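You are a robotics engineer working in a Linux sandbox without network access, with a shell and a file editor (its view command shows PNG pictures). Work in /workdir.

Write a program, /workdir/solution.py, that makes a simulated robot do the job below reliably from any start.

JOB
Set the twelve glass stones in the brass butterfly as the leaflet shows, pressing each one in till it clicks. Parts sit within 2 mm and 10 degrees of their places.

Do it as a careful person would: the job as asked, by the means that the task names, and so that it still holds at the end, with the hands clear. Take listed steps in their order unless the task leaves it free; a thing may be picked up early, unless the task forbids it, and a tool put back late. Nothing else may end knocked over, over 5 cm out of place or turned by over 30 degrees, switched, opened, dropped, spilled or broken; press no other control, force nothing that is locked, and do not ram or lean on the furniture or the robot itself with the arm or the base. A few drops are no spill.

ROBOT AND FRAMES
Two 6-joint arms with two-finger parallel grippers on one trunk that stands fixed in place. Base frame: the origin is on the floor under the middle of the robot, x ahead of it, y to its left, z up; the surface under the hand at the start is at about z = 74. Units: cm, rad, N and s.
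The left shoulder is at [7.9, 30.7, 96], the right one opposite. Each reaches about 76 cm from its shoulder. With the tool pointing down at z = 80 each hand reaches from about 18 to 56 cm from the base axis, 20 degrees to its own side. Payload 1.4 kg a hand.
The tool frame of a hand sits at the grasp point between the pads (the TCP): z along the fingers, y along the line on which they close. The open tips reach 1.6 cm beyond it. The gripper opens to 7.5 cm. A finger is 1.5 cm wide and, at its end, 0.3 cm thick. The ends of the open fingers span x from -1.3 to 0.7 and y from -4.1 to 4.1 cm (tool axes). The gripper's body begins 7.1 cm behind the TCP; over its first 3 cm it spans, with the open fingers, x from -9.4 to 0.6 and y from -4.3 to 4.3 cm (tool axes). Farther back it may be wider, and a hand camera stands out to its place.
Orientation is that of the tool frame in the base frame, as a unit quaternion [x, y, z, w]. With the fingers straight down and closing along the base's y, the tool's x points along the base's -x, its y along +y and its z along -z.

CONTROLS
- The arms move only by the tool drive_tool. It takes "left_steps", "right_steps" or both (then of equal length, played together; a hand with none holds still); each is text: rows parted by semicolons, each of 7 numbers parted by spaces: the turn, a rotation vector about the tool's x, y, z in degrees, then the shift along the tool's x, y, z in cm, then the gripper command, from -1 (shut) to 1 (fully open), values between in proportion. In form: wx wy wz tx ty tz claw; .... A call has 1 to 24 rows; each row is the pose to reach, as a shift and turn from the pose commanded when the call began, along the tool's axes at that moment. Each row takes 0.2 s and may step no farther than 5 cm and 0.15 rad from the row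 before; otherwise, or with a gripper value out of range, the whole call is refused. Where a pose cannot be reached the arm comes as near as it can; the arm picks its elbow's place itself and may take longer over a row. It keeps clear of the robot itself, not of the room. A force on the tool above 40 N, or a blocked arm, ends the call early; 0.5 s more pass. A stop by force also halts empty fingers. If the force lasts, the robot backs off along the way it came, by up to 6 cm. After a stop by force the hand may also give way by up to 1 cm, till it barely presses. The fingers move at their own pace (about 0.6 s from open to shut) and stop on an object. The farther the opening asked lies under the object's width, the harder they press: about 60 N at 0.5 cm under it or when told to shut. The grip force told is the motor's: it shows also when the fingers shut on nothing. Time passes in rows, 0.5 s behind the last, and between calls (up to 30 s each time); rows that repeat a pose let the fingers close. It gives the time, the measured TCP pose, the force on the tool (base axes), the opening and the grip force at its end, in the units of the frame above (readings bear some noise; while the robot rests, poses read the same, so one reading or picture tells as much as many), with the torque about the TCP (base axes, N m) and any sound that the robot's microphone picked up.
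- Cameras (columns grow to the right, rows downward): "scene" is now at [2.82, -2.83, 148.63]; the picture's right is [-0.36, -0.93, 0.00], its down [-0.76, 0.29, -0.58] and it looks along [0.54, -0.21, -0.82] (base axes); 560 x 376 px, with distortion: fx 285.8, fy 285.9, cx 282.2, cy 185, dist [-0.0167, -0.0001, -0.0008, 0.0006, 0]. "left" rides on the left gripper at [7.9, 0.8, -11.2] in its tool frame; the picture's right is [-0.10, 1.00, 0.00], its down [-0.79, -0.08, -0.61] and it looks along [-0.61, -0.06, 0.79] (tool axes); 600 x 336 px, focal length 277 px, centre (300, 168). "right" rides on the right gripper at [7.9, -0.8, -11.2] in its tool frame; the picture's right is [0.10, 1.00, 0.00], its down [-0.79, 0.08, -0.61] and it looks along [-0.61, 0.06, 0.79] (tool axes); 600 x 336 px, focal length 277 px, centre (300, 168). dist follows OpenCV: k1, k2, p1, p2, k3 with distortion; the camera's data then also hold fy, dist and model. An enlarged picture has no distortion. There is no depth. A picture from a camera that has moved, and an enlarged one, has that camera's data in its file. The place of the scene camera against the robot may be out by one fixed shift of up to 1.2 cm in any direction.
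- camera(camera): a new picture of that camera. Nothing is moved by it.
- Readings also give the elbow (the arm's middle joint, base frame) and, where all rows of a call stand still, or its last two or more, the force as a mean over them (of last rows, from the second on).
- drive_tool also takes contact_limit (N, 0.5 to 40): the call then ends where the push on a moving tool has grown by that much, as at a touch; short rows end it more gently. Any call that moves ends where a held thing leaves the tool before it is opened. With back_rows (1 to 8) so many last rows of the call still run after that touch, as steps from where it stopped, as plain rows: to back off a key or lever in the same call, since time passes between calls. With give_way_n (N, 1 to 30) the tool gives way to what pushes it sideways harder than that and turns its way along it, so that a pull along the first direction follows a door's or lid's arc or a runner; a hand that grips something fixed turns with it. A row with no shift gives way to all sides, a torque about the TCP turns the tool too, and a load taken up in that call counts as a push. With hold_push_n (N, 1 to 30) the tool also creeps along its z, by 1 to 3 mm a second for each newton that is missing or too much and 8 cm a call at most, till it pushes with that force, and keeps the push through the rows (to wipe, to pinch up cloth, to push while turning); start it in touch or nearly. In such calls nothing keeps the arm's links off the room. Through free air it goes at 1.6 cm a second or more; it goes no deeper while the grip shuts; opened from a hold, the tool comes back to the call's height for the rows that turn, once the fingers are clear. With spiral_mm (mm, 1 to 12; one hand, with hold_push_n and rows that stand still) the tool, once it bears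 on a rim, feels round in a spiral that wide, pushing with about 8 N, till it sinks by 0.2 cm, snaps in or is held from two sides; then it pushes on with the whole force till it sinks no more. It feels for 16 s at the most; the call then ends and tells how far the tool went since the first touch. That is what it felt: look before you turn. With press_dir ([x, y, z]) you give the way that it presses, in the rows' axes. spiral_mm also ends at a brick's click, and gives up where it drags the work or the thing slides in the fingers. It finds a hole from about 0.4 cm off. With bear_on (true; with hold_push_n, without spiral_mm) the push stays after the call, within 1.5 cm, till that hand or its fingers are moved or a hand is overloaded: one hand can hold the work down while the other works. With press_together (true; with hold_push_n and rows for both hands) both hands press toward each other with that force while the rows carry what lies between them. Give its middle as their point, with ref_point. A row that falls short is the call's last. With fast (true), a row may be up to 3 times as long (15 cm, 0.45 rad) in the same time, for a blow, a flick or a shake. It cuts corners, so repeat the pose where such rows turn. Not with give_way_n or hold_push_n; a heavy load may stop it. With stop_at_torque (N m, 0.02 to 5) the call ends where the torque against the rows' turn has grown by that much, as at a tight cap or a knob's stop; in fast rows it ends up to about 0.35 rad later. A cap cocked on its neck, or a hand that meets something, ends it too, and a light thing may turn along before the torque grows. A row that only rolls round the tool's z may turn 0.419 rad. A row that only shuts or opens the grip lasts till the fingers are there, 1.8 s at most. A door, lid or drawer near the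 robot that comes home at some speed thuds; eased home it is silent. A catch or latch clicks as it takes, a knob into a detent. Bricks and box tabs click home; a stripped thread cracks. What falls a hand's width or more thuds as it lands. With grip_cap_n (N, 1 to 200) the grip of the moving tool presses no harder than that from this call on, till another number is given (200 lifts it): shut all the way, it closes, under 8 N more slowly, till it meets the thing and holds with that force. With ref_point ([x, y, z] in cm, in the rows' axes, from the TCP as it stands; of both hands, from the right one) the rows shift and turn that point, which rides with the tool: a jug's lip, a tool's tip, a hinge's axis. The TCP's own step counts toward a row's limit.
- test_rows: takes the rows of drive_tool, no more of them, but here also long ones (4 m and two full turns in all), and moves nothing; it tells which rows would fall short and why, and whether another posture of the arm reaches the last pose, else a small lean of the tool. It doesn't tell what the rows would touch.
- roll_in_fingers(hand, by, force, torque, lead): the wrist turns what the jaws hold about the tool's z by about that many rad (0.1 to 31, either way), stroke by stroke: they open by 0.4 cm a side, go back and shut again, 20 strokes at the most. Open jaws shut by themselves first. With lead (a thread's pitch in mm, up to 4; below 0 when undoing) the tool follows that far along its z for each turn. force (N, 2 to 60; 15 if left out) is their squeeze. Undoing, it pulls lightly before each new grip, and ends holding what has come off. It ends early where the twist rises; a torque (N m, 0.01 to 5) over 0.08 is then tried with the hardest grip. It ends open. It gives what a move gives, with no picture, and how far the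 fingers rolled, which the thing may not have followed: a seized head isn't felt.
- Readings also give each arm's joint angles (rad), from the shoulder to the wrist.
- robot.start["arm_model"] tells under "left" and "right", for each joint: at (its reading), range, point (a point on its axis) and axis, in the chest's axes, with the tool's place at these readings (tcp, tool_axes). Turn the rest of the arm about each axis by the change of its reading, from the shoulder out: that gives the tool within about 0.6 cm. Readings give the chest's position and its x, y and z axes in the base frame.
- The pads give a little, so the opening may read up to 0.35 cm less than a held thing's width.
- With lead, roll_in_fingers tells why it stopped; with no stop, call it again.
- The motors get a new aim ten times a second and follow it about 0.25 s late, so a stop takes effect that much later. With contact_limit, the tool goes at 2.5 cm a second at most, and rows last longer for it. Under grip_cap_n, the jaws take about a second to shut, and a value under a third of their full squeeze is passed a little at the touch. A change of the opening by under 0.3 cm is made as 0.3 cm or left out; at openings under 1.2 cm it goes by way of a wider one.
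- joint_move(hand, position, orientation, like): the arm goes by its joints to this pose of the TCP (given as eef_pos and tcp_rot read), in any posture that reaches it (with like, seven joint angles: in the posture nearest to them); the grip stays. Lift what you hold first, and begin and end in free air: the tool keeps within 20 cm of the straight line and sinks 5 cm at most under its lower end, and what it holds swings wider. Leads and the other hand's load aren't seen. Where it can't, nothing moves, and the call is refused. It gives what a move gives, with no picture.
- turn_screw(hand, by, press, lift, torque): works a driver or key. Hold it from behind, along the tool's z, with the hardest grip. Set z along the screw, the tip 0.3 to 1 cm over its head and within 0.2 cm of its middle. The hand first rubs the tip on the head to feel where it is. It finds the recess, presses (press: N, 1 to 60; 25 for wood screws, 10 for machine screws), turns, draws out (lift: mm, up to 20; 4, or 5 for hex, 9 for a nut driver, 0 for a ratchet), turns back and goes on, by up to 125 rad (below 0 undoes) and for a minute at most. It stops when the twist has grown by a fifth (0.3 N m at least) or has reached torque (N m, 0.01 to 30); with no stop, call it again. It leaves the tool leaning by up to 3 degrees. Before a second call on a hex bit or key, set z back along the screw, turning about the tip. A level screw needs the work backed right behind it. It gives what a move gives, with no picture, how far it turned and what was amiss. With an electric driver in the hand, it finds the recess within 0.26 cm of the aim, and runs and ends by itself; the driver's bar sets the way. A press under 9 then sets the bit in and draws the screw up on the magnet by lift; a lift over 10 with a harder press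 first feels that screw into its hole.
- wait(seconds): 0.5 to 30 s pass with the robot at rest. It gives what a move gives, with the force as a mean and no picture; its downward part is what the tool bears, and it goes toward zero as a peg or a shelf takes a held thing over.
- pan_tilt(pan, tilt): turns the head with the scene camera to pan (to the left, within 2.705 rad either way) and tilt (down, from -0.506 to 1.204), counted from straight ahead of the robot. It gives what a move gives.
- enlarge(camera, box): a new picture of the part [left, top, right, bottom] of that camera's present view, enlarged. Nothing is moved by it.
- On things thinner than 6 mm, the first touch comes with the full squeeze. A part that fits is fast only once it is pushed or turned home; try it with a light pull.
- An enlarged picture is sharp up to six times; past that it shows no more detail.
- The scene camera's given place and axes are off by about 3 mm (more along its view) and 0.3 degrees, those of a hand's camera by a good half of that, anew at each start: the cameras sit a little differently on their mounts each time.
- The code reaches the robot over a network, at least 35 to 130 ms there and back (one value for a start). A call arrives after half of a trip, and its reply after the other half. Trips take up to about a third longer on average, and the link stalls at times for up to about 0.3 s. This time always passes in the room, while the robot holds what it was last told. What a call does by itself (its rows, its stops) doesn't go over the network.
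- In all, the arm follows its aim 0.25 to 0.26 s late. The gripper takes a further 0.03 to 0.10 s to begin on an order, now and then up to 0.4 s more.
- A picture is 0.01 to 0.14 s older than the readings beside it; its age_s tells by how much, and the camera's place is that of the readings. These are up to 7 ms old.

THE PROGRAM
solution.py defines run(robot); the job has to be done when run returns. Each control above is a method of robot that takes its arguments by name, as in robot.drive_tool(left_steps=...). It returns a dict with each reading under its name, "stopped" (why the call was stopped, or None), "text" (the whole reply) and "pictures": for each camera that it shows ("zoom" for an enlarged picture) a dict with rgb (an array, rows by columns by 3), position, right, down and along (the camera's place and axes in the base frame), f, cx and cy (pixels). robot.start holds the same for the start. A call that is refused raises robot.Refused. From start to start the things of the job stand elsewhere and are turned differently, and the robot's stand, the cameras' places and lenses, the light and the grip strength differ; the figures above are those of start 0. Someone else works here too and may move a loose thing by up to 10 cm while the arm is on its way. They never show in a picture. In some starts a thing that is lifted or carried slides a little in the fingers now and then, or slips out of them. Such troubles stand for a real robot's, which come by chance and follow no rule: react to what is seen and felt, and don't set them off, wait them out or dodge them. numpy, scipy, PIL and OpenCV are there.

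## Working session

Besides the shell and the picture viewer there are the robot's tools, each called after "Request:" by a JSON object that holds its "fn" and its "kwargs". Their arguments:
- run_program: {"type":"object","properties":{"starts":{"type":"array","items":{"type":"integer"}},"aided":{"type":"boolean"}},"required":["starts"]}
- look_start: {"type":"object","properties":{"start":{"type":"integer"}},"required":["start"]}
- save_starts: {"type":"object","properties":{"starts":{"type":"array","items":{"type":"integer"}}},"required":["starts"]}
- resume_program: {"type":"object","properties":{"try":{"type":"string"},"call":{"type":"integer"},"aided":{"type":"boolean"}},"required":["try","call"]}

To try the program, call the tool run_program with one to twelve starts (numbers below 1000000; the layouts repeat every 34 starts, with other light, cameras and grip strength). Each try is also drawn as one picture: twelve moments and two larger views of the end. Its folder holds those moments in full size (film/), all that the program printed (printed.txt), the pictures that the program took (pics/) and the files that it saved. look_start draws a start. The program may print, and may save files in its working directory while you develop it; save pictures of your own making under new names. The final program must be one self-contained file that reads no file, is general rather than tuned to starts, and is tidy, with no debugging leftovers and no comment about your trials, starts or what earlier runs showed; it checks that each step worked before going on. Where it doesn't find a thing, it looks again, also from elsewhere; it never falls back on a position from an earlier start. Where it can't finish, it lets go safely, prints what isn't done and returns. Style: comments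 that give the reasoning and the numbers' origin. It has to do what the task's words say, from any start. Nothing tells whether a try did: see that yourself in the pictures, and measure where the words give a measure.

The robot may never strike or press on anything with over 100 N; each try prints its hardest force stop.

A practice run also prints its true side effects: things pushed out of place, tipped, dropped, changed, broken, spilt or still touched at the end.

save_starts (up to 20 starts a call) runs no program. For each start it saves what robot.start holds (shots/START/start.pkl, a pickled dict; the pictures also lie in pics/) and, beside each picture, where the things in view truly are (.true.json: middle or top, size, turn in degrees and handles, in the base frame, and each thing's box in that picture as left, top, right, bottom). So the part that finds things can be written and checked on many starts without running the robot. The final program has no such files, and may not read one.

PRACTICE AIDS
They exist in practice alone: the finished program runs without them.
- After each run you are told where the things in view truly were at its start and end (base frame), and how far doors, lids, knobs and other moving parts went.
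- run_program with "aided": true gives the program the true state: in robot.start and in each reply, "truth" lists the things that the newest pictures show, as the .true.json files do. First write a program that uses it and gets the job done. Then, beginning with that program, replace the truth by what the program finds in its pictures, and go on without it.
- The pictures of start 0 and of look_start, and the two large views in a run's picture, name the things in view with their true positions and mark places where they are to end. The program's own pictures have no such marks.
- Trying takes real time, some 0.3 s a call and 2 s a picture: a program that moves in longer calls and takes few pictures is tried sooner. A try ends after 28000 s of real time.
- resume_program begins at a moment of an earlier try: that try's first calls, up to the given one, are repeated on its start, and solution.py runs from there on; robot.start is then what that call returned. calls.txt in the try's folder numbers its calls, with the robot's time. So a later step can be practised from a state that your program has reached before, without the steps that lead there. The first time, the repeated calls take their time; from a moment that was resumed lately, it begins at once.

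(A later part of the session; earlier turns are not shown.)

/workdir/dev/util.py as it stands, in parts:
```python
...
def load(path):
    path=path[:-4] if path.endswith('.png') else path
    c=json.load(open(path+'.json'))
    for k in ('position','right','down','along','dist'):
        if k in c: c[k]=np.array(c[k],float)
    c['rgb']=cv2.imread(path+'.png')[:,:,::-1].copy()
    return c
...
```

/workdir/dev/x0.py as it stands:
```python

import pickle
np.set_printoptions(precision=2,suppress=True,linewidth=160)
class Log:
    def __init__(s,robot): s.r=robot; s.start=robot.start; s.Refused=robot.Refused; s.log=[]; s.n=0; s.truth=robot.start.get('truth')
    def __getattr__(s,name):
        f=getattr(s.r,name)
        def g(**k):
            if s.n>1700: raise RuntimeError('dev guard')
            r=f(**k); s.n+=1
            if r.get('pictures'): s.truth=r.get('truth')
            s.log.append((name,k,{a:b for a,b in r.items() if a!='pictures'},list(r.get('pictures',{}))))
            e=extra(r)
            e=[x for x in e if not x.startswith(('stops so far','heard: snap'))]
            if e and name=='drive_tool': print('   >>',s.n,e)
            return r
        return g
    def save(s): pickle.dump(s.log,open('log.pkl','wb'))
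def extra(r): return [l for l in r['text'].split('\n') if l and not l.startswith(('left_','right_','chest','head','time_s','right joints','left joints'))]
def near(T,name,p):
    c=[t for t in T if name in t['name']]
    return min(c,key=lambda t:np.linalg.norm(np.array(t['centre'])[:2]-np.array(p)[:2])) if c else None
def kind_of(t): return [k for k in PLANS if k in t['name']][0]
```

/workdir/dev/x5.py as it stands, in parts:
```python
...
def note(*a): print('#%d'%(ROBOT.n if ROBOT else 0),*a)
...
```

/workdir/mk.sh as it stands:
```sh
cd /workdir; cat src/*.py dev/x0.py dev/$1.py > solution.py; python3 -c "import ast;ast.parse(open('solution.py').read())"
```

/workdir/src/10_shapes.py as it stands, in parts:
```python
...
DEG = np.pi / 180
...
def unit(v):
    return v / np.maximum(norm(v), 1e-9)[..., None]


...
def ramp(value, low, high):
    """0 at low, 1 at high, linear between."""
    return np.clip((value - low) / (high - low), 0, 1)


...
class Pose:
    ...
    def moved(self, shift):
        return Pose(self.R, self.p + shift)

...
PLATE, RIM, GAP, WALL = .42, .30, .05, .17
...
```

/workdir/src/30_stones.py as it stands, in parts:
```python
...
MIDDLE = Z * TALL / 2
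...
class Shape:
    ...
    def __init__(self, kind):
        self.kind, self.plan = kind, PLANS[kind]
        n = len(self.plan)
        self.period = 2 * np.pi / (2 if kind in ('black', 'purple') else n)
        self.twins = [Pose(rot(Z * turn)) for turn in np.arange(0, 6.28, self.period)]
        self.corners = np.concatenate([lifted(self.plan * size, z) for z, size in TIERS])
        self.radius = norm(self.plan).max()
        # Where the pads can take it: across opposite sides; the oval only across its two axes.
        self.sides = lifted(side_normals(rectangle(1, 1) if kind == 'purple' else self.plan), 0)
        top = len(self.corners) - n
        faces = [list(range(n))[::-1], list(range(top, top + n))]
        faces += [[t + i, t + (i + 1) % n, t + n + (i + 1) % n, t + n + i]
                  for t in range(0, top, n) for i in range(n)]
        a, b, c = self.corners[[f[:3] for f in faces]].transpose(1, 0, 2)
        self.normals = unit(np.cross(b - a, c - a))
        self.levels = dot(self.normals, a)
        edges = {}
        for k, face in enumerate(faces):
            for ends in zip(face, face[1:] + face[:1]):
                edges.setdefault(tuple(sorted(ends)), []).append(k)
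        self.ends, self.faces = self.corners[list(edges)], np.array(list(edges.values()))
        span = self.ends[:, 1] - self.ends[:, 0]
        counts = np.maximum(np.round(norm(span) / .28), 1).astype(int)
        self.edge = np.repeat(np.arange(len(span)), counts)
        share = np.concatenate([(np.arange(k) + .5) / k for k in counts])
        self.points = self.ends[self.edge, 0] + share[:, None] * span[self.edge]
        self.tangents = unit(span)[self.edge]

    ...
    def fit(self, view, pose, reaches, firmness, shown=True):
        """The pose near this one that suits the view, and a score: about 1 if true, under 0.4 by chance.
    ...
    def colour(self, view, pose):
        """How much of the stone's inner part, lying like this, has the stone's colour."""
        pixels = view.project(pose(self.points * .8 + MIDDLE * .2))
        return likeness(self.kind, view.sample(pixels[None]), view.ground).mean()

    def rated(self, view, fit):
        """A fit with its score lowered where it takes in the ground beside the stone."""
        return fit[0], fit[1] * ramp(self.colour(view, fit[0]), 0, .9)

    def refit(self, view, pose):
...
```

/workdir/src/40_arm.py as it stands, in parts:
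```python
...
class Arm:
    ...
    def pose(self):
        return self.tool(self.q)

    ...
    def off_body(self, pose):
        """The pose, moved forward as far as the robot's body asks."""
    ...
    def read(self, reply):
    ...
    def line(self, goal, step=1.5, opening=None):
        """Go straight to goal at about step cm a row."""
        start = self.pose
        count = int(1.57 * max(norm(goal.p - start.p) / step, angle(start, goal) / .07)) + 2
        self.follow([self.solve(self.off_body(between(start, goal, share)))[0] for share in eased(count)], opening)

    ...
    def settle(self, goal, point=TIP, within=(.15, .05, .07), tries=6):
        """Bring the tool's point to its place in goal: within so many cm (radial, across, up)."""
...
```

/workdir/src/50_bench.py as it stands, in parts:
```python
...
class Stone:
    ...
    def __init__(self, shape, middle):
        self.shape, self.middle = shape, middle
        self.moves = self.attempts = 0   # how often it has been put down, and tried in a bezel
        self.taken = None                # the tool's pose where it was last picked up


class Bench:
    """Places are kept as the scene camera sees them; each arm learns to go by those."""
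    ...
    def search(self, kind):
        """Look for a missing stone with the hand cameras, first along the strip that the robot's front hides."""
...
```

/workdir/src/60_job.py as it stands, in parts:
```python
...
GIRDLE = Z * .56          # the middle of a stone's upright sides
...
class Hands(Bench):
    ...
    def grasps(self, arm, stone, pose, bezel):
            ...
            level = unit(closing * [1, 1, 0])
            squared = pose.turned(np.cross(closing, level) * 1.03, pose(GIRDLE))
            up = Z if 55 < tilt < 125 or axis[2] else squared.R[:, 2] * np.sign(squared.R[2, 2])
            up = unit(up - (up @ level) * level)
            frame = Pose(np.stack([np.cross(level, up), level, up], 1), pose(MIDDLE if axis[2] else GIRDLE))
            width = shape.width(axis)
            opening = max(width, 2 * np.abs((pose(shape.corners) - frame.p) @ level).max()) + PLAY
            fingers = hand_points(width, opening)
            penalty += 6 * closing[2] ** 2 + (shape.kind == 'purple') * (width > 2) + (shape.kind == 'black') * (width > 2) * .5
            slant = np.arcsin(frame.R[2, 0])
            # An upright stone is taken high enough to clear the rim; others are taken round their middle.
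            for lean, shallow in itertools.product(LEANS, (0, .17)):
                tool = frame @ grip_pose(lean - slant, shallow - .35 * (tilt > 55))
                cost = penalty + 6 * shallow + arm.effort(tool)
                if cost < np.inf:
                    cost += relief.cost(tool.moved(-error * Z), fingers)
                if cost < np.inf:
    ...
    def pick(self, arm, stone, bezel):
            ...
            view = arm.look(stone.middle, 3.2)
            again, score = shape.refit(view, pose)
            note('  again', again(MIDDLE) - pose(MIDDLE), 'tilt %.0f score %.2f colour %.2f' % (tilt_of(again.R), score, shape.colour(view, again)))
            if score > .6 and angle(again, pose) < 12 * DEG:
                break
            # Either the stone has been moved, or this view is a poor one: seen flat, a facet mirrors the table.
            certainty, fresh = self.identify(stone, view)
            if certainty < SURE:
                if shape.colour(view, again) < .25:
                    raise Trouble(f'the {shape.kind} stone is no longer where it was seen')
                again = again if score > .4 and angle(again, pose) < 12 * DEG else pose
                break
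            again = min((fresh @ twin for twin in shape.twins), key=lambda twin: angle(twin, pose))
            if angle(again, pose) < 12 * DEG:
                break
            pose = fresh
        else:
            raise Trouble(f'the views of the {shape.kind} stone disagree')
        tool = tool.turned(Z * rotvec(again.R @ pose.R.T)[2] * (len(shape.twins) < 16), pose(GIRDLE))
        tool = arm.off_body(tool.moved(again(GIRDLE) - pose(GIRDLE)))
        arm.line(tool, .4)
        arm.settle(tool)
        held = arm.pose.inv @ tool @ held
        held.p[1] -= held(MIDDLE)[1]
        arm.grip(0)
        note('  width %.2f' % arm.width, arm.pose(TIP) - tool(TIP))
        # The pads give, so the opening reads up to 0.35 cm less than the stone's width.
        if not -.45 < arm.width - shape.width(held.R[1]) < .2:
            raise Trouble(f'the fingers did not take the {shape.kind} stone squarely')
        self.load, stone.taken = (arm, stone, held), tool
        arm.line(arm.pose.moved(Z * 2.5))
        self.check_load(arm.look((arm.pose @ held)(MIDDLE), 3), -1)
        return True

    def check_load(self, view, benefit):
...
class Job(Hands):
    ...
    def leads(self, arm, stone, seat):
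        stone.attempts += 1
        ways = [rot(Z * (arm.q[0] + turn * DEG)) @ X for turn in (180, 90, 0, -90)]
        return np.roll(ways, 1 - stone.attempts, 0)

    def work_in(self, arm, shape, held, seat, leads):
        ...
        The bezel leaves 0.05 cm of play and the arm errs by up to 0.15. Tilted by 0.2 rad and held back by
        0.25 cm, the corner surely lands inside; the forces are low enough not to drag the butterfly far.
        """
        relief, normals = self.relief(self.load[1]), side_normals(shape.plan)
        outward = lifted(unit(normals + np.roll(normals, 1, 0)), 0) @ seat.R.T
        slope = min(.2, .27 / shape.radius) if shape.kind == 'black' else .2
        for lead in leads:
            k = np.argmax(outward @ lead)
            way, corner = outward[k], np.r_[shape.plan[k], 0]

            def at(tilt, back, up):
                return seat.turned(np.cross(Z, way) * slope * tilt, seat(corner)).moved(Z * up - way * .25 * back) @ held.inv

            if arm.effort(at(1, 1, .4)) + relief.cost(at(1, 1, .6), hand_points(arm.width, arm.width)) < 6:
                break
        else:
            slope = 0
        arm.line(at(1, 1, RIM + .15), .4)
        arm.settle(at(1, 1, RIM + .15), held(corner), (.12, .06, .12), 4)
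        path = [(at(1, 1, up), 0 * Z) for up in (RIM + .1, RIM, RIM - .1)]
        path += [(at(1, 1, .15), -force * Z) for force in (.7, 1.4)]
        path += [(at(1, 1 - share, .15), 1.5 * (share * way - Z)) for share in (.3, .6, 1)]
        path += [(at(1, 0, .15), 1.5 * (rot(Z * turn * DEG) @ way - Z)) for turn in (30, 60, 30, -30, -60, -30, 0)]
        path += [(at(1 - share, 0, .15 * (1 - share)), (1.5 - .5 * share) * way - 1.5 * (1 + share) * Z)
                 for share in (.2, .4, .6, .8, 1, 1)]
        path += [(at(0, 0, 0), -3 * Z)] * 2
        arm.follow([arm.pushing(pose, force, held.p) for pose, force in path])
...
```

```bash
cd /workdir && awk -F'#' '{split($2,a," "); n=a[1]+0; if (n>0) c=n; if ((c>88 && c<104) || (c>138 && c<270)|| (c>360 && c<400)) print}' runs/017_start5/printed.txt | grep -av '  stone \|butterfly 0\|span\|press' | cut -c1-140; awk -F'#' '{split($2,a," "); n=a[1]+0; if (n>0) c=n; if ((c>220 && c<300)) print}' runs/017_start3/printed.txt | grep -a 'found\|afresh'
```

```text
#93  found black [ 58.87 -15.54  74.58] tilt 1 score 0.99 rival 0.61 TRUE [ 57.9 -15.5  74.7] 0
#94   grasp cost 0.5 lean 28 q [ 0.21  1.11  1.01  0.75  0.41 -0.9 ] width 1.3
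#97   again [-0.01 -0.19 -0.18] tilt 3 score 0.53 colour 0.87
#97  found black [ 58.87 -15.69  74.36] tilt 3 score 0.60 rival 0.40 TRUE [ 57.9 -15.5  74.7] 0
#100   width 1.16 [-0.04  0.04 -0.01]
#102   held [ 0.31 -0.01 -0.45] rot [0. 2. 0.] score 1.55
#102   no seating inf
#103   put down at [ 48.   -22.    74.45] lean 32 tilt 1 cost 1.0
#140 == bezel 1 purple
#144  found purple [62.06 -8.29 75.03] tilt 1 score 0.77 rival 0.47 TRUE [61.1 -7.9 75.1] 0
#145   grasp cost 1.8 lean 44 q [ 0.51  1.23  0.85  0.63 -0.63  0.89] width 1.6
#148   again [-0.11  0.13 -0.19] tilt 1 score 0.20 colour 0.23
#148  found purple [62.04 -8.2  74.81] tilt 1 score 0.21 rival 0.40 TRUE [61.1 -7.9 75.1] 0
Looking afresh: the purple stone is no longer where it was seen.
#169  found purple [62.03 -7.97 74.91] tilt 2 score 0.85 rival 0.51 TRUE [61.1 -7.9 75.1] 0
#170   grasp cost 3.0 lean 44 q [ 0.27  1.11  1.12  0.32  0.51 -0.59] width 2.6
#173   again [ 0.   -0.32  0.03] tilt 1 score 0.56 colour 0.68
#173  found purple [62.04 -8.27 74.94] tilt 1 score 0.57 rival 0.40 TRUE [61.1 -7.9 75.1] 0
#177   width 2.44 [0.13 0.03 0.05]
#179   held [ 0.14  0.01 -0.04] rot [-0. -1.  0.] score 0.70
#179   seating cost 1.4 lean 46 q [ 0.42  1.17  0.92  0.65  0.71 -0.95]
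#184   held [0. 0. 0.] rot [0. 0. 0.] score 0.70
#184   sight 882 [-0.13  0.14  0.13] [ 0.4 -0.2  0.1]
#193   attempt 0 clicked True
#196 == bezel 2 blue
#199  found blue [ 45.94 -30.05  74.51] tilt 1 score 0.91 rival 0.57 TRUE [ 45.  -29.6  74.7] 0
#200   grasp cost 0.8 lean 40 q [ 0.    0.49  2.38 -0.41  0.01  0.01] width 2.7
#203   again [-0.02  0.13 -0.05] tilt 1 score 0.45 colour 0.40
#203  found blue [ 45.91 -29.92  74.47] tilt 1 score 0.45 rival 0.40 TRUE [ 45.  -29.6  74.7] 0
#207   width 2.62 [-0.    0.06  0.01]
#209   held [-0.03  0.01  0.06] rot [ 0. -0. -0.] score 0.98
#209   seating cost 0.5 lean 41 q [ 0.64  1.1   1.09  0.26 -0.03  0.07]
#213   held [0. 0. 0.] rot [0. 0. 0.] score 0.70
#213   sight 641 [ 0.17 -0.15  0.1 ] [ 0.2 -0.2 -0.3]
#222   attempt 0 clicked True
#225 == bezel 3 blue
#228  found blue [ 28.16 -25.01  74.99] tilt 21 score 1.12 rival 0.64 TRUE [ 27.3 -24.6  75.1] 22
#229   grasp cost 1.3 lean 28 q [ 0.04  0.21  2.59  0.33  0.5  -1.49] width 2.7
#232   again [-0.05  0.08  0.02] tilt 22 score 0.96 colour 0.92
#239   width 0.00 [1.27 0.03 0.84]
Looking afresh: the fingers did not take the blue stone squarely.
#259  found blue [ 28.37 -24.56  74.94] tilt 19 score 1.15 rival 0.71 TRUE [ 27.5 -24.3  75.1] 20
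#260   grasp cost 1.8 lean 16 q [ 0.23  0.25  2.5   0.5   0.28 -1.87] width 2.8
#264   again [-0.1  -0.07  0.03] tilt 19 score 0.99 colour 0.95
#267   width 0.00 [1.38 0.01 0.81]
Looking afresh: the fingers did not take the blue stone squarely.
#364  found pink [ 26.31 -16.68  74.73] tilt 179 score 1.12 rival 0.86 TRUE [ 25.6 -16.4  74.7] 180
#365   grasp cost 18.5 lean -36 q [0.32 0.89 1.79 1.04 0.3  0.44] width 1.8
#368   again [-0.12  0.    0.11] tilt 179 score 0.65 colour 0.62
#373   width 1.70 [-0.03 -0.04 -0.05]
#375   held [-0.06 -0.   -0.05] rot [ 0.  0. -0.] score 0.76
#375   no seating inf
#376   put down at [ 36.   -10.    75.94] lean 52 tilt 92 cost 3.8
#387  found pink [34.79 -9.59 75.43] tilt 1 score 0.92 rival 0.66 TRUE [33.9 -9.3 75.5] 0
#388   grasp cost 0.4 lean 32 q [ 0.54  0.39  2.37 -0.08  0.3  -0.48] width 1.8
#391   again [-0.05  0.2  -0.11] tilt 1 score 0.64 colour 0.74
#399   width 1.66 [0.03 0.07 0.06]
#223  found red [ 36.21 -16.35  74.08] tilt 15 score 1.35 rival 0.82 TRUE [ 36.1 -15.5  74.9] 15
#243  found pink [38.65 -2.91 74.49] tilt 0 score 0.74 rival 0.44 TRUE [38.6 -2.1 75. ] 0
#268  found red [ 45.76 -32.68  73.98] tilt 0 score 0.00 rival 0.40 TRUE [ 51.9 -33.8  74.7] 0
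Looking afresh: the red stone is not where it was seen.
#284  found red [ 33.82 -20.54  73.92] tilt 0 score 1.50 rival 0.96 TRUE [ 33.7 -19.6  74.7] 0
```

```bash
cd /workdir && cat > dev/t37.py <<'E'
import re,sys,glob,numpy as np,collections
num=lambda s:np.array([float(x) for x in re.findall(r'-?\d+\.\d*',s)])
D=collections.defaultdict(list)
for f in sum([glob.glob('runs/%s*/printed.txt'%a) for a in sys.argv[1:]],[]):
    st=0
    for l in open(f,errors='ignore'):
        m=re.search(r'found (\w+) (\[.*?\]) tilt (\d+)',l)
        if m and st!=2: kind,tilt=m[1],int(m[3]); st=0
        m=re.search(r'grasp cost \S+ lean (\S+)',l)
        if m: lean=np.radians(float(m[1])); st=1
        m=re.search(r'again (\[.*?\]) tilt \d+ score (\S+)',l)
        if m and st==1: ag=num(m[1]); sc=float(m[2]); st=2
        if 'afresh' in l: st=0
        m=re.search(r'held (\[.*?\]) rot',l)
        if m and st==2:
            h=num(m[1]); st=0
            if tilt<30: D[kind].append((ag[2],-h[0]*np.sin(lean)-h[2]*np.cos(lean),-.48*h[0]+.88*h[2],sc))
for k,v in D.items():
    v=np.array(v); print(k,len(v),'again z %.2f+-%.2f  held dz %.2f+-%.2f ray %.2f+-%.2f slope %.2f'%(v[:,0].mean(),v[:,0].std(),v[:,1].mean(),v[:,1].std(),v[:,2].mean(),v[:,2].std(),np.polyfit(v[:,0],v[:,1],1)[0]))
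v=np.concatenate(list(D.values())); print(np.polyfit(v[:,0],v[:,1],1), v[:,1].std(), (v[:,0]+v[:,1]).std())
print(np.round(D['black'],2))
E
python3 dev/t37.py 015 017
```

```text
purple 10 again z 0.03+-0.05  held dz 0.02+-0.05 ray -0.09+-0.08 slope -0.73
green 19 again z -0.00+-0.06  held dz 0.05+-0.05 ray -0.07+-0.04 slope -0.24
white 19 again z -0.06+-0.08  held dz -0.11+-0.08 ray 0.13+-0.08 slope -0.09
black 15 again z -0.05+-0.09  held dz 0.15+-0.12 ray -0.24+-0.18 slope -0.66
red 22 again z -0.04+-0.07  held dz 0.03+-0.06 ray -0.04+-0.08 slope -0.40
blue 19 again z -0.04+-0.04  held dz 0.03+-0.04 ray -0.04+-0.04 slope -0.32
pink 25 again z -0.07+-0.06  held dz 0.02+-0.06 ray -0.04+-0.09 slope -0.29
[-0.24176488  0.01436439] 0.09616368987156121 0.1087818907345817
[[-0.1   0.12 -0.12  0.64]
 [ 0.01  0.05 -0.07  0.72]
 [ 0.05  0.11 -0.22  0.83]
 [-0.08  0.16 -0.22  0.66]
 [-0.06 -0.05  0.05  1.09]
 [-0.   -0.02 -0.02  0.92]
 [-0.22  0.41 -0.52  0.81]
 [ 0.03  0.19 -0.28  0.68]
 [-0.09  0.35 -0.56  0.54]
 [-0.04  0.16 -0.23  0.57]
 [-0.04  0.2  -0.35  0.59]
 [ 0.02  0.12 -0.2   0.67]
 [ 0.1   0.14 -0.17  0.93]
 [-0.18  0.25 -0.54  0.53]
 [-0.16  0.11 -0.11  0.63]]
```

```bash
cd /workdir && python3 - <<'E'
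def rep(a,b):
    global s
    assert s.count(a)==1,(s.count(a),a)
    s=s.replace(a,b)
p='src/30_stones.py'; s=open(p).read()
rep('''        """A fit with its score lowered where it takes in the ground beside the stone."""
        return fit[0], fit[1] * ramp(self.colour(view, fit[0]), 0, .9)
''','''        """Black shows few edges of its own, so a fit is marked down where it takes in the ground beside it."""
        return fit[0], fit[1] * (ramp(self.colour(view, fit[0]), 0, .9) if self.kind == 'black' else 1)
''')
rep("        self.points = self.ends[self.edge, 0]","        self.points = self.ends[self.edge, 0]")
open(p,'w').write(s)
p='src/50_bench.py'; s=open(p).read()
rep('''        self.taken = None                # the tool's pose where it was last picked up
''','''        self.taken = None                # the tool's pose where it was last picked up
        # How much too low it is seen. Black mirrors the ground at its edges, so it looks smaller and farther.
        self.low = .12 * (shape.kind == 'black')
''')
open(p,'w').write(s)
p='src/60_job.py'; s=open(p).read()
rep("penalty += 6 * closing[2] ** 2","penalty += 25 * closing[2] ** 2")
rep("                if shape.colour(view, again) < .25:","                if score < .4 and shape.colour(view, again) < .25:")
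rep('''        tool = arm.off_body(tool.moved(again(GIRDLE) - pose(GIRDLE)))
''','''        # Distance comes only from apparent size, so along the line of sight the two views have equal say.
        shift, ray = again(GIRDLE) - pose(GIRDLE), unit(pose(GIRDLE) - view.pose.p)
        tool = tool.moved(shift - (shift @ ray) * ray / 2 + stone.low * Z)
''')
rep('''        arm.line(tool, .4)
        arm.settle(tool)
''','''        arm.line(tool, .4)
        arm.settle(arm.off_body(tool))
''')
rep('''(MIDDLE), 3), -1)
''','''(MIDDLE), 3), -1)
        stone.low = np.clip(stone.low + .8 * tool.R[2] @ (self.load[2](MIDDLE) - held(MIDDLE)), -.2, .4)
''')
rep("for turn in (180, 90, 0, -90)]","for turn in (180, 0, 90, -90)]")
rep('''            way, corner = outward[k], np.r_[shape.plan[k], 0]
''','''            way, corner = outward[k], np.r_[shape.plan[k], 0]
            # The flatter the camera's view, the greater the doubt along it.
            doubt = .25 + .2 * ramp(abs(way @ (seat @ held.inv @ arm.camera).R[:, 2]), .75, .95)
''')
rep("way * .25 * back)","way * doubt * back)")
rep('''        arm.line(at(1, 1, RIM + .15), .4)
''','''        note('   lead %.0f slope %.2f doubt %.2f' % ((np.arctan2(way[1], way[0]) - arm.q[0]) / DEG % 360, slope, doubt))
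        arm.line(at(1, 1, RIM + .15), .4)
''')
open(p,'w').write(s)
E
sh mk.sh x5
```

```text
(no output)
```

Request:
{"fn": "run_program", "kwargs": {"starts": [19,6,10,29,30,26,17,8], "aided": true}}

```text
start 19: the program ran to its end; ended at 972 s after 640 calls; force stops 0; side effects: none; picture: runs/019_start19/film.png
truly, at the start (base frame, cm): brass butterfly middle [55.3, -4.3, 74.3], turned 7.0 degrees; oval purple stone middle [45.2, -3.9, 75.4], turned -91.0 degrees; long black stone middle [53.4, -22.1, 74.7], turned 104.0 degrees; large round blue stone middle [32.9, 10.3, 74.7], turned -172.0 degrees; large round blue stone middle [32.0, 1.4, 75.5], turned -6.0 degrees; square pink stone middle [25.9, -8.4, 74.7], turned 110.0 degrees; square pink stone middle [36.6, -26.9, 75.5], turned -67.0 degrees; medium round red stone middle [43.5, 8.6, 74.7], turned 30.0 degrees; medium round red stone middle [42.1, -22.2, 74.7], turned -60.0 degrees; six-sided green stone middle [59.3, -15.5, 74.7], turned -116.0 degrees; six-sided green stone middle [50.9, -28.8, 74.7], turned 109.0 degrees; small round white stone middle [36.5, -44.3, 74.7], turned -63.0 degrees; small round white stone middle [51.4, -8.4, 75.0], turned 130.0 degrees; brass candle holder middle [38.7, 17.5, 75.6], turned -90.0 degrees; daisy figure middle [44.7, 17.5, 77.1], turned -90.0 degrees; beige bead board middle [34.7, -13.0, 74.4], turned -90.0 degrees
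truly, at the end (base frame, cm): brass butterfly middle [55.8, -7.2, 74.3], turned 5.0 degrees; oval purple stone middle [55.6, -5.0, 75.0], turned 5.0 degrees; long black stone middle [56.1, -10.0, 75.0], turned -175.0 degrees; large round blue stone middle [60.7, -3.5, 75.0], turned 140.0 degrees; large round blue stone middle [50.3, -4.5, 75.0], turned -40.0 degrees; square pink stone middle [64.5, -0.2, 75.1], turned 95.0 degrees; square pink stone middle [46.0, -1.9, 75.1], turned -86.0 degrees; medium round red stone middle [64.9, -4.0, 75.0], turned 5.0 degrees; medium round red stone middle [46.3, -5.6, 75.0], turned -40.0 degrees; six-sided green stone middle [60.5, -10.4, 75.0], turned -115.0 degrees; six-sided green stone middle [51.8, -11.2, 75.0], turned 125.0 degrees; small round white stone middle [63.2, -13.3, 75.0], turned -40.0 degrees; small round white stone middle [49.6, -14.5, 75.0], turned -85.0 degrees; pink mailer left front ear middle [31.5, -62.8, 74.1], turned to -0.0 degrees (shut 90.0, open 0.0); pink mailer left inner wall middle [39.7, -54.6, 74.1], turned to -0.0 degrees (shut 90.0, open 0.0); pink mailer left wall top middle [39.7, -58.0, 74.1], turned to -0.0 degrees (shut 90.0, open 0.0)
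truly, parts that move: pink mailer left inner wall turns from 90 (shut) to 0 (open) degrees: -0 at the start, -0 to -0 on the way, -0 at the end; pink mailer left wall top turns from 90 (shut) to 0 (open) degrees: -0 at the start, -0 to -0 on the way, -0 at the end; pink mailer left outer wall turns from 90 (shut) to 0 (open) degrees: -0 at the start, -0 to -0 on the way, -0 at the end; pink mailer left front ear turns from 90 (shut) to 0 (open) degrees: -0 at the start, -0 to -0 on the way, -0 at the end
0.04  0.03 -0.01] width 2.2
#511   again [ 0.   -0.02 -0.07] tilt 2 score 0.97 colour 1.00
#516   width 2.08 [-0.05  0.03 -0.04]
#518   held [ 0.04  0.   -0.06] rot [ 0.  1. -0.] score 1.66
#518   seating cost 0.1 lean 25 q [ 0.16  1.02  1.14  0.56  0.03 -0.01]
#523   held [0. 0. 0.] rot [0. 0. 0.] score 0.89
#523   sight 627 [ 0.1  -0.32 -0.01] [-0.   0.1 -0.3]
#523    lead 181 slope 0.20 doubt 0.39
#530    press 10 False [2.9, 0.9, 13.5] [-0.35  0.03 -0.05]
#531    press 16 True [-5.0, 0.8, 17.2] [-0.63 -0.06 -0.33]
#532   attempt 0 clicked True
#535 == bezel 10 white
#538  found white [ 36.19 -20.53  74.3 ] tilt 1 score 1.26 rival 1.05 TRUE [ 35.7 -21.   75.5] 0
#539   grasp cost 0.0 lean 16 q [ 0.29  0.4   2.27  0.21 -0.    0.09] width 1.4
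#542   again [ 0.02 -0.16  0.01] tilt 1 score 1.47 colour 0.94
#547   width 1.28 [ 0.06  0.04 -0.03]
#549   held [0.04 0.01 0.1 ] rot [ 0. -1.  0.] score 1.65
#549   seating cost 0.0 lean 17 q [ 0.08  0.72  1.66  0.47 -0.    0.1 ]
#553   held [0. 0. 0.] rot [0. 0. 0.] score 0.90
#553   sight 701 [-0.1   0.04 -0.08] [-0.2  0.2  0.2]
#553    lead 186 slope 0.20 doubt 0.31
#560    press 10 False [1.4, 1.1, 14.5] [-0.16 -0.01 -0.  ]
#561    press 16 True [2.2, 0.2, 18.0] [-0.26 -0.03 -0.1 ]
#562   attempt 0 clicked True
#565 == bezel 11 white
#570  found white [ 36.74 -44.11  73.47] tilt 2 score 1.29 rival 1.00 TRUE [ 36.5 -44.3  74.7] 0
#571   grasp cost 0.2 lean 28 q [-0.44  0.4   2.39 -0.12 -0.02  0.08] width 1.4
#574   again [0.03 0.06 0.03] tilt 1 score 1.16 colour 1.00
#579   width 1.28 [ 0.05 -0.   -0.02]
#581   held [-0.03  0.01 -0.06] rot [ 0.  0. -0.] score 1.25
#581   seating cost 0.2 lean 30 q [ 0.11  1.06  1.08  0.5  -0.04  0.13]
#586   held [0. 0. 0.] rot [0. 0. 0.] score 0.86
#586   sight 435 [ 0.12  0.15 -0.01] [-0.2 -0.   0.1]
#586    lead 184 slope 0.20 doubt 0.42
#593    press 10 False [-6.6, -0.6, 12.9] [-0.33 -0.05 -0.2 ]
#594    press 16 True [1.7, 0.6, 17.9] [-0.55 -0.11 -0.39]
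#595   attempt 0 clicked True
#602 butterfly 0.64 819 [ 55.39 -18.11  73.09] 10.065266027208486
#612 off home [ -0.75 -14.14  -0.  ]
#612  drag by black right cost 0.2
#617   sight 706 [-0.11  0.04 -0.03] [-0.2 -0.   0.1]
#620   width 3.81 of 3.84
#630 butterfly 0.65 800 [56.58 -6.84 73.09] 5.127127448978244
#640 off home [ 0.44 -2.88 -0.  ]
All twelve stones are set.
.
.
.
.
.
.
.
.
.
.
.
.
.
.
.
.
.
.
.
.
.
.
.
.
.
.
.
.
.
.
.
.
.
.
.
.
.
.
.
.
.
.
.
.
.
.
.
.
.
.
.
.
.
.
.
.
.
.
.
.
END done 12 calls 640 real 942 cpu 111

start 6: the program ran to its end; ended at 2041 s after 1332 calls; force stops 0; side effects: none; picture: runs/019_start6/film.png
truly, at the start (base frame, cm): brass butterfly middle [63.4, -20.3, 74.3], turned 90.0 degrees; oval purple stone middle [34.5, -41.9, 74.7], turned -145.0 degrees; long black stone middle [66.0, -13.2, 75.0], turned 1.0 degrees; large round blue stone middle [40.5, -22.8, 75.5], turned 169.0 degrees; large round blue stone middle [32.2, -21.6, 74.7], turned -10.0 degrees; square pink stone middle [49.4, 1.7, 75.1], turned 25.0 degrees; square pink stone middle [50.9, -19.6, 74.7], turned 155.0 degrees; medium round red stone middle [30.8, -7.3, 74.7], turned -2.0 degrees; medium round red stone middle [40.1, -36.2, 74.7], turned -163.0 degrees; six-sided green stone middle [44.2, -31.6, 75.5], turned -173.0 degrees; six-sided green stone middle [63.9, -19.5, 75.3], turned 41.0 degrees; small round white stone middle [60.3, -15.2, 75.0], turned -52.0 degrees; small round white stone middle [55.9, -22.4, 74.7], turned -117.0 degrees; beige bead board middle [42.1, -14.0, 74.4], turned -90.0 degrees; brass candle holder middle [43.7, 12.5, 75.6], turned -90.0 degrees; daisy figure middle [49.7, 12.5, 77.1],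 turned -90.0 degrees
truly, at the end (base frame, cm): brass butterfly middle [61.7, -22.8, 74.3], turned 90.0 degrees; oval purple stone middle [59.5, -22.8, 75.0], turned -90.0 degrees; long black stone middle [64.5, -22.9, 75.0], turned -90.0 degrees; large round blue stone middle [58.5, -28.0, 75.0], turned 157.0 degrees; large round blue stone middle [58.6, -17.6, 75.0], turned -23.0 degrees; square pink stone middle [55.6, -13.5, 75.1], turned -1.0 degrees; square pink stone middle [55.4, -32.1, 75.1], turned 180.0 degrees; medium round red stone middle [59.4, -13.5, 75.0], turned -1.0 degrees; medium round red stone middle [59.2, -32.1, 75.0], turned -135.0 degrees; six-sided green stone middle [65.3, -27.3, 75.0], turned -151.0 degrees; six-sided green stone middle [65.4, -18.5, 75.0], turned 89.0 degrees; small round white stone middle [68.5, -16.1, 75.0], turned 179.0 degrees; small round white stone middle [68.4, -29.7, 75.0], turned 22.0 degrees; pink mailer left front ear middle [36.5, -67.7, 74.1], turned to -0.0 degrees (shut 90.0, open 0.0); pink mailer left inner wall middle [44.7, -59.6, 74.1], turned to -0.0 degrees (shut 90.0, open 0.0); pink mailer left wall top middle [44.7, -63.0, 74.1], turned to -0.0 degrees (shut 90.0, open 0.0)
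truly, parts that move: pink mailer left front ear turns from 90 (shut) to 0 (open) degrees: -0 at the start, -0 to -0 on the way, -0 at the end; pink mailer left inner wall turns from 90 (shut) to 0 (open) degrees: -0 at the start, -0 to -0 on the way, -0 at the end; pink mailer left wall top turns from 90 (shut) to 0 (open) degrees: -0 at the start, -0 to -0 on the way, -0 at the end

#1204   width 1.25 [-0.11 -0.   -0.04]
#1206   held [0.15 0.   0.09] rot [ 1. -0. -2.] score 1.85
#1206   no seating inf
#1207   put down at [ 42.   -12.    75.05] lean -28 tilt 12 cost 1.2
#1218  found white [ 42.04 -11.84  75.27] tilt 1 score 1.24 rival 0.98 TRUE [ 42.  -12.7  75.5] 0
#1219   grasp cost 0.4 lean 32 q [ 0.48  0.46  2.24 -0.16 -0.07  0.09] width 1.4
#1222   again [ 0.05  0.   -0.17] tilt 1 score 0.96 colour 0.80
#1230   width 1.25 [-0.09  0.06 -0.02]
#1232   held [-0.07 -0.01  0.09] rot [-0.  0. -1.] score 1.35
#1232   seating cost 0.2 lean 33 q [ 0.13  1.06  1.1   0.36 -0.08  0.11]
#1236   held [0. 0. 0.] rot [0. 0. 0.] score 0.90
#1236   sight 259 [-0.31  0.27  0.07] [0.  0.2 1. ]
#1236    lead 185 slope 0.20 doubt 0.43
#1243    press 10 False [0.2, 0.1, 11.9] [-0.21 -0.01 -0.31]
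#1244    press 16 True [2.6, 0.2, 17.1] [-0.41  0.01 -0.67]
#1245   attempt 0 clicked True
#1252 butterfly 0.7 847 [ 57.46 -27.93  73.86] 79.36985616314462
#1262   stone blue [ 44.33 -22.33] 0.97
#1262 == bezel 0 black
#1262 == bezel 1 purple
#1262 == bezel 2 blue
#1262 == bezel 3 blue
#1265  found blue [ 43.56 -21.8   75.08] tilt 0 score 1.33 rival 0.70 TRUE [ 43.5 -22.8  75.5] 0
#1266   grasp cost 0.0 lean 16 q [ 0.21  0.56  1.97  0.32 -0.15  0.52] width 2.7
#1269   again [-0.01 -0.06  0.  ] tilt 0 score 1.12 colour 0.38
#1272   width 2.62 [ 0.1   0.1  -0.01]
#1274   held [ 0.03 -0.01 -0.03] rot [-0.  0.  0.] score 1.45
#1274   seating cost 0.0 lean 16 q [ 0.15  0.91  1.32  0.59 -0.04  0.12]
#1279   held [0. 0. 0.] rot [0. 0. 0.] score 1.07
#1279   sight 690 [-0.04 -0.09  0.04] [ 0.2 -0.1 -0. ]
#1279    lead 183 slope 0.20 doubt 0.30
#1286    press 10 False [3.7, 0.6, 13.4] [-0.23  0.07 -0.06]
#1287    press 16 True [-0.6, -0.3, 17.0] [-0.34  0.07 -0.33]
#1288   attempt 0 clicked True
#1291 == bezel 4 pink
#1291 == bezel 5 pink
#1291 == bezel 6 red
#1291 == bezel 7 red
#1291 == bezel 8 green
#1291 == bezel 9 green
#1291 == bezel 10 white
#1291 == bezel 11 white
#1295 butterfly 0.67 817 [ 57.43 -27.92  73.86] 79.48067476910998
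#1305 off home [-6.27 -8.52 -0.  ]
#1305  drag by blue right cost 0.6
#1309   sight 671 [-0.03  0.08  0.01] [-0.  -0.1  0.1]
#1313   width 3.17 of 3.19
#1322 butterfly 0.67 798 [ 62.02 -21.95  73.86] 89.56212584528502
#1332 off home [-1.68 -2.55 -0.  ]
All twelve stones are set.
.
.
.
.
.
.
.
.
.
.
.
.
.
.
.
.
.
.
.
.
.
.
.
.
.
.
.
.
.
.
.
.
.
.
.
.
.
.
.
.
.
.
.
.
.
.
.
.
.
.
.
.
.
.
.
.
.
.
.
.
END done 12 calls 1332 real 2310 cpu 341

start 10: the program ran to its end; ended at 1105 s after 687 calls; force stops 0; side effects: none; picture: runs/019_start10/film.png
truly, at the start (base frame, cm): brass butterfly middle [60.4, 0.0, 74.3], turned -98.0 degrees; oval purple stone middle [36.5, 27.1, 74.7], turned -130.0 degrees; long black stone middle [60.9, 3.0, 75.0], turned -107.0 degrees; large round blue stone middle [32.1, -3.3, 74.7], turned 149.0 degrees; large round blue stone middle [39.8, -24.1, 74.7], turned -12.0 degrees; square pink stone middle [49.8, -10.9, 74.7], turned 63.0 degrees; square pink stone middle [44.1, 20.4, 75.5], turned -92.0 degrees; medium round red stone middle [60.7, 9.2, 75.1], turned -67.0 degrees; medium round red stone middle [33.8, -11.0, 75.0], turned 31.0 degrees; six-sided green stone middle [51.7, 5.5, 74.9], turned 151.0 degrees; six-sided green stone middle [51.6, -17.8, 74.7], turned 17.0 degrees; small round white stone middle [45.8, -13.3, 75.5], turned 39.0 degrees; small round white stone middle [60.4, -3.5, 75.0], turned -134.0 degrees; beige bead board middle [39.8, 3.0, 74.4], turned -87.0 degrees; brass candle holder middle [43.7, 32.5, 75.6], turned -90.0 degrees; daisy figure middle [49.7, 32.5, 77.1], turned -90.0 degrees
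truly, at the end (base frame, cm): brass butterfly middle [58.6, -0.8, 74.3], turned -96.0 degrees; oval purple stone middle [60.8, -1.1, 75.0], turned -96.0 degrees; long black stone middle [55.8, -0.6, 75.0], turned -96.0 degrees; large round blue stone middle [62.3, 4.0, 75.0], turned 152.0 degrees; large round blue stone middle [61.2, -6.3, 75.0], turned -28.0 degrees; square pink stone middle [63.8, -10.7, 75.1], turned -6.0 degrees; square pink stone middle [65.7, 7.8, 75.1], turned -96.0 degrees; medium round red stone middle [61.9, 8.2, 75.0], turned -73.0 degrees; medium round red stone middle [60.1, -10.3, 75.0], turned 108.0 degrees; six-sided green stone middle [55.4, 3.9, 75.0], turned 85.0 degrees; six-sided green stone middle [54.6, -4.9, 75.0], turned 24.0 degrees; small round white stone middle [51.2, -6.9, 75.0], turned 40.0 degrees; small round white stone middle [52.6, 6.6, 75.0], turned -28.0 degrees; pink mailer front wall middle [36.4, -58.0, 74.1], turned to 0.0 degrees (shut 90.0, open 0.0); pink mailer left front ear middle [36.5, -47.7, 74.1], turned to -0.0 degrees (shut 90.0, open 0.0); pink mailer right front ear middle [36.5, -68.3, 74.1], turned to -0.0 degrees (shut 90.0, open 0.0)
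truly, parts that move: pink mailer left front ear turns from 90 (shut) to 0 (open) degrees: -0 at the start, -0 to -0 on the way, -0 at the end; pink mailer front wall turns from 90 (shut) to 0 (open) degrees: 0 at the start, 0 to 0 on the way, 0 at the end; pink mailer right front ear turns from 90 (shut) to 0 (open) degrees: -0 at the start, -0 to -0 on the way, -0 at the end; pink mailer left inner wall turns from 90 (shut) to 0 (open) degrees: -0 at the start, -0 to -0 on the way, -0 at the end; pink mailer left wall top turns from 90 (shut) to 0 (open) degrees: -0 at the start, -0 to -0 on the way, -0 at the end; pink mailer left outer wall turns from 90 (shut) to 0 (open) degrees: -0 at the start, -0 to -0 on the way, -0 at the end
 0.1 -0.  -0. ]
#555    lead 186 slope 0.20 doubt 0.36
#562    press 10 True [-0.6, 0.6, 10.6] [-0.22 -0.13 -0.13]
#563   attempt 0 clicked True
#566 == bezel 10 white
#569  found white [57.83 -4.76 74.45] tilt 91 score 0.94 rival 0.65 TRUE [58.1 -5.3 75. ] 90
#570   grasp cost 8.0 lean 48 q [ 0.62  1.21  0.91  0.65 -0.8   1.13] width 1.4
#573   again [0.03 0.16 0.05] tilt 92 score 1.06 colour 0.21
#576   width 1.29 [-0.09 -0.    0.02]
#578   held [ 0.06  0.03 -0.11] rot [-0.  0.  1.] score 1.10
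#578   no seating inf
#579   put down at [40.   -4.   75.02] lean -28 tilt 15 cost 2.2
#593  found white [38.71 -4.26 74.95] tilt 1 score 1.20 rival 0.85 TRUE [40.3 -4.7 75.5] 0
#594   grasp cost 0.0 lean 16 q [-0.83  0.88  1.38  0.52 -0.02  0.1 ] width 1.4
#597   again [-0.04 -0.03  0.02] tilt 1 score 1.32 colour 0.93
#600   width 1.25 [ 0.12 -0.13  0.06]
#602   held [ 0.1  -0.03  0.06] rot [ 0.  1. -0.] score 1.93
#602   seating cost 0.0 lean 18 q [-0.53  0.94  1.24  0.56  0.01  0.02]
#607   held [0. 0. 0.] rot [0. 0. 0.] score 1.37
#607   sight 701 [-1.01 -0.12 -0.23] [-0.1  0.3  0.1]
#607    lead 191 slope 0.20 doubt 0.30
#610    press 10 False [4.0, -3.1, 11.1] [-0.17  0.04 -0.23]
#611    press 16 True [0.5, -0.4, 16.2] [-0.29  0.01 -0.54]
#612   attempt 0 clicked True
#615 == bezel 11 white
#621  found white [ 45.42 -12.8   74.98] tilt 2 score 1.09 rival 0.86 TRUE [ 45.8 -13.3  75.5] 0
#622   grasp cost 0.0 lean 16 q [ 0.41  0.73  1.68  0.45  0.01 -0.08] width 1.4
#625   again [-0.01  0.03 -0.05] tilt 1 score 1.30 colour 0.97
#627   width 1.29 [-0.15 -0.03 -0.12]
#629   held [-0.23  0.02  0.19] rot [0. 0. 1.] score 1.30
#629   seating cost 0.0 lean 18 q [ 0.45  0.87  1.38  0.57  0.04 -0.14]
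#634   held [0. 0. 0.] rot [0. 0. 0.] score 1.04
#634   sight 416 [ 0.92  0.27 -0.07] [0.  0.  0.1]
#634    lead 180 slope 0.20 doubt 0.29
#641    press 10 False [3.1, 0.8, 12.4] [-0.13 -0.05 -0.17]
#642    press 16 True [1.9, 1.1, 15.8] [-0.24 -0.12 -0.35]
#643   attempt 0 clicked True
#651 butterfly 0.63 803 [57.06 -0.97 73.72] -87.63508000326138
#661 off home [-3.04 -1.82 -0.  ]
#661  drag by green right cost 0.9
#666   sight 549 [-0.06  0.04 -0.06] [ 0.1 -0.  -0.1]
#669   width 2.55 of 2.61
#677 butterfly 0.63 797 [58.28 -0.04 73.72] -95.5588707447301
#687 off home [-1.82 -0.88 -0.  ]
All twelve stones are set.
.
.
.
.
.
.
.
.
.
.
.
.
.
.
.
.
.
.
.
.
.
.
.
.
.
.
.
.
.
.
.
.
.
.
.
.
.
.
.
.
.
.
.
.
.
.
.
.
.
.
.
.
.
.
.
.
.
.
.
.
END done 12 calls 687 real 1060 cpu 125

start 29: the program ran to its end; ended at 920 s after 594 calls; force stops 0; side effects: none; picture: runs/019_start29/film.png
truly, at the start (base frame, cm): brass butterfly middle [53.9, -13.0, 74.3], turned -100.0 degrees; oval purple stone middle [45.0, -3.8, 74.8], turned 85.0 degrees; long black stone middle [41.5, 3.5, 74.7], turned -104.0 degrees; large round blue stone middle [38.3, -5.0, 75.5], turned 68.0 degrees; large round blue stone middle [27.1, -25.0, 75.5], turned 156.0 degrees; square pink stone middle [54.8, -20.3, 75.3], turned -59.0 degrees; square pink stone middle [42.7, -11.9, 74.7], turned 170.0 degrees; medium round red stone middle [44.8, -22.7, 74.7], turned -111.0 degrees; medium round red stone middle [58.0, -6.1, 75.4], turned 29.0 degrees; six-sided green stone middle [30.0, -13.2, 75.5], turned 92.0 degrees; six-sided green stone middle [29.5, -43.6, 74.7], turned 123.0 degrees; small round white stone middle [34.8, -36.5, 75.5], turned 36.0 degrees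; small round white stone middle [35.3, -13.1, 75.5], turned -171.0 degrees; beige bead board middle [32.4, -21.8, 74.4], turned -91.0 degrees; bracelet box middle [44.7, -44.5, 74.9], turned -4.0 degrees; brass candle holder middle [38.7, 17.5, 75.6], turned -90.0 degrees
truly, at the end (base frame, cm): brass butterfly middle [52.5, -15.8, 74.3], turned -103.0 degrees; oval purple stone middle [54.6, -16.3, 75.0], turned -103.0 degrees; long black stone middle [49.8, -15.2, 75.0], turned -103.0 degrees; large round blue stone middle [56.8, -11.4, 75.0], turned 55.0 degrees; large round blue stone middle [54.5, -21.6, 75.0], turned 101.0 degrees; square pink stone middle [60.6, -8.1, 75.1], turned -103.0 degrees; square pink stone middle [56.5, -26.2, 75.1], turned 168.0 degrees; medium round red stone middle [52.8, -25.4, 75.0], turned -125.0 degrees; medium round red stone middle [56.9, -7.3, 75.0], turned 32.0 degrees; six-sided green stone middle [50.0, -10.7, 75.0], turned 77.0 degrees; six-sided green stone middle [48.0, -19.3, 75.0], turned 17.0 degrees; small round white stone middle [44.5, -21.0, 75.0], turned 55.0 degrees; small round white stone middle [47.5, -7.7, 75.0], turned -170.0 degrees; pink mailer left front ear middle [31.5, -62.8, 74.1], turned to -0.0 degrees (shut 90.0, open 0.0); pink mailer left inner wall middle [39.7, -54.6, 74.1], turned to -0.0 degrees (shut 90.0, open 0.0); pink mailer left wall top middle [39.7, -58.0, 74.1], turned to -0.0 degrees (shut 90.0, open 0.0)
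truly, parts that move: pink mailer left front ear turns from 90 (shut) to 0 (open) degrees: -0 at the start, -0 to -0 on the way, -0 at the end; pink mailer left inner wall turns from 90 (shut) to 0 (open) degrees: -0 at the start, -0 to -0 on the way, -0 at the end; pink mailer left wall top turns from 90 (shut) to 0 (open) degrees: -0 at the start, -0 to -0 on the way, -0 at the end
 again [-0.02 -0.01  0.07] tilt 1 score 0.74 colour 0.97
#485   width 2.06 [0.08 0.05 0.07]
#487   held [ 0.06  0.02 -0.06] rot [-0.  1.  0.] score 0.94
#487   seating cost 0.0 lean 17 q [ 0.2   0.7   1.71  0.46  0.04 -0.19]
#491   held [0. 0. 0.] rot [0. 0. 0.] score 0.64
#491   sight 342 [-0.11  0.    0.01] [-0.3 -0.2  0.1]
#491    lead 190 slope 0.20 doubt 0.31
#498    press 10 False [0.6, 0.5, 13.0] [-0.21 -0.12  0.09]
#499    press 16 True [0.2, 0.2, 18.5] [-0.35 -0.04 -0.07]
#500   attempt 0 clicked True
#503 == bezel 10 white
#506  found white [ 35.32 -12.56  74.96] tilt 1 score 1.06 rival 0.85 TRUE [ 35.4 -13.2  75.5] 0
#507   grasp cost 0.0 lean 16 q [ 0.53  0.48  2.13  0.28 -0.07  0.19] width 1.4
#510   again [-0.04  0.02 -0.05] tilt 1 score 1.14 colour 0.95
#512   width 1.28 [-0.1  -0.14 -0.09]
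#514   held [-0.1   0.01  0.21] rot [-0.  1. -2.] score 1.16
#514   seating cost 0.0 lean 18 q [ 0.46  0.75  1.63  0.47 -0.01  0.03]
#519   held [0. 0. 0.] rot [0. 0. 0.] score 0.94
#519   sight 287 [0.07 0.03 0.02] [ 0.2 -0.1 -0.2]
#519    lead 190 slope 0.20 doubt 0.32
#522    press 10 True [-0.9, -0.5, 11.1] [-0.17 -0.11 -0.12]
#523   attempt 0 clicked True
#526 == bezel 11 white
#529  found white [ 34.78 -36.04  74.89] tilt 1 score 1.09 rival 0.93 TRUE [ 34.8 -36.6  75.5] 0
#532  found white [ 34.9  -35.95  74.89] tilt 1 score 1.15 rival 0.80 TRUE [ 34.8 -36.6  75.5] 0
#533   grasp cost 0.0 lean 16 q [-0.21  0.36  2.33  0.2  -0.05  0.12] width 1.4
#536   again [-0.11 -0.05 -0.02] tilt 1 score 1.00 colour 0.98
#540   width 1.28 [-0.01 -0.04  0.05]
#542   held [-0.15  0.02  0.21] rot [0. 0. 0.] score 1.22
#542   seating cost 0.0 lean 17 q [ 0.17  0.57  1.93  0.35 -0.04  0.09]
#546   held [0. 0. 0.] rot [0. 0. 0.] score 0.84
#546   sight 341 [-0.06 -0.01 -0.02] [-0.  -0.2 -0.1]
#546    lead 184 slope 0.20 doubt 0.31
#549    press 10 False [1.4, -0.3, 12.1] [-0.11  0.02 -0.04]
#550    press 16 True [-0.9, 0.5, 16.6] [-0.23 -0.02 -0.18]
#551   attempt 0 clicked True
#557 butterfly 0.63 779 [ 51.71 -17.25  73.52] -98.41432689427587
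#567 off home [-2.31 -4.93  0.  ]
#567  drag by black right cost 0.4
#572   sight 320 [-0.2   0.    0.04] [0.  0.  0.2]
#576   width 3.83 of 3.84
#584 butterfly 0.64 792 [ 52.67 -15.12  73.52] -102.63347600835733
#594 off home [-1.35 -2.81  0.  ]
All twelve stones are set.
.
.
.
.
.
.
.
.
.
.
.
.
.
.
.
.
.
.
.
.
.
.
.
.
.
.
.
.
.
.
.
.
.
.
.
.
.
.
.
.
.
.
.
.
.
.
.
.
.
.
.
.
.
.
.
.
.
.
.
.
END done 12 calls 594 real 947 cpu 130

start 30: the program ran to its end; ended at 1086 s after 689 calls; force stops 0; side effects: none; picture: runs/019_start30/film.png
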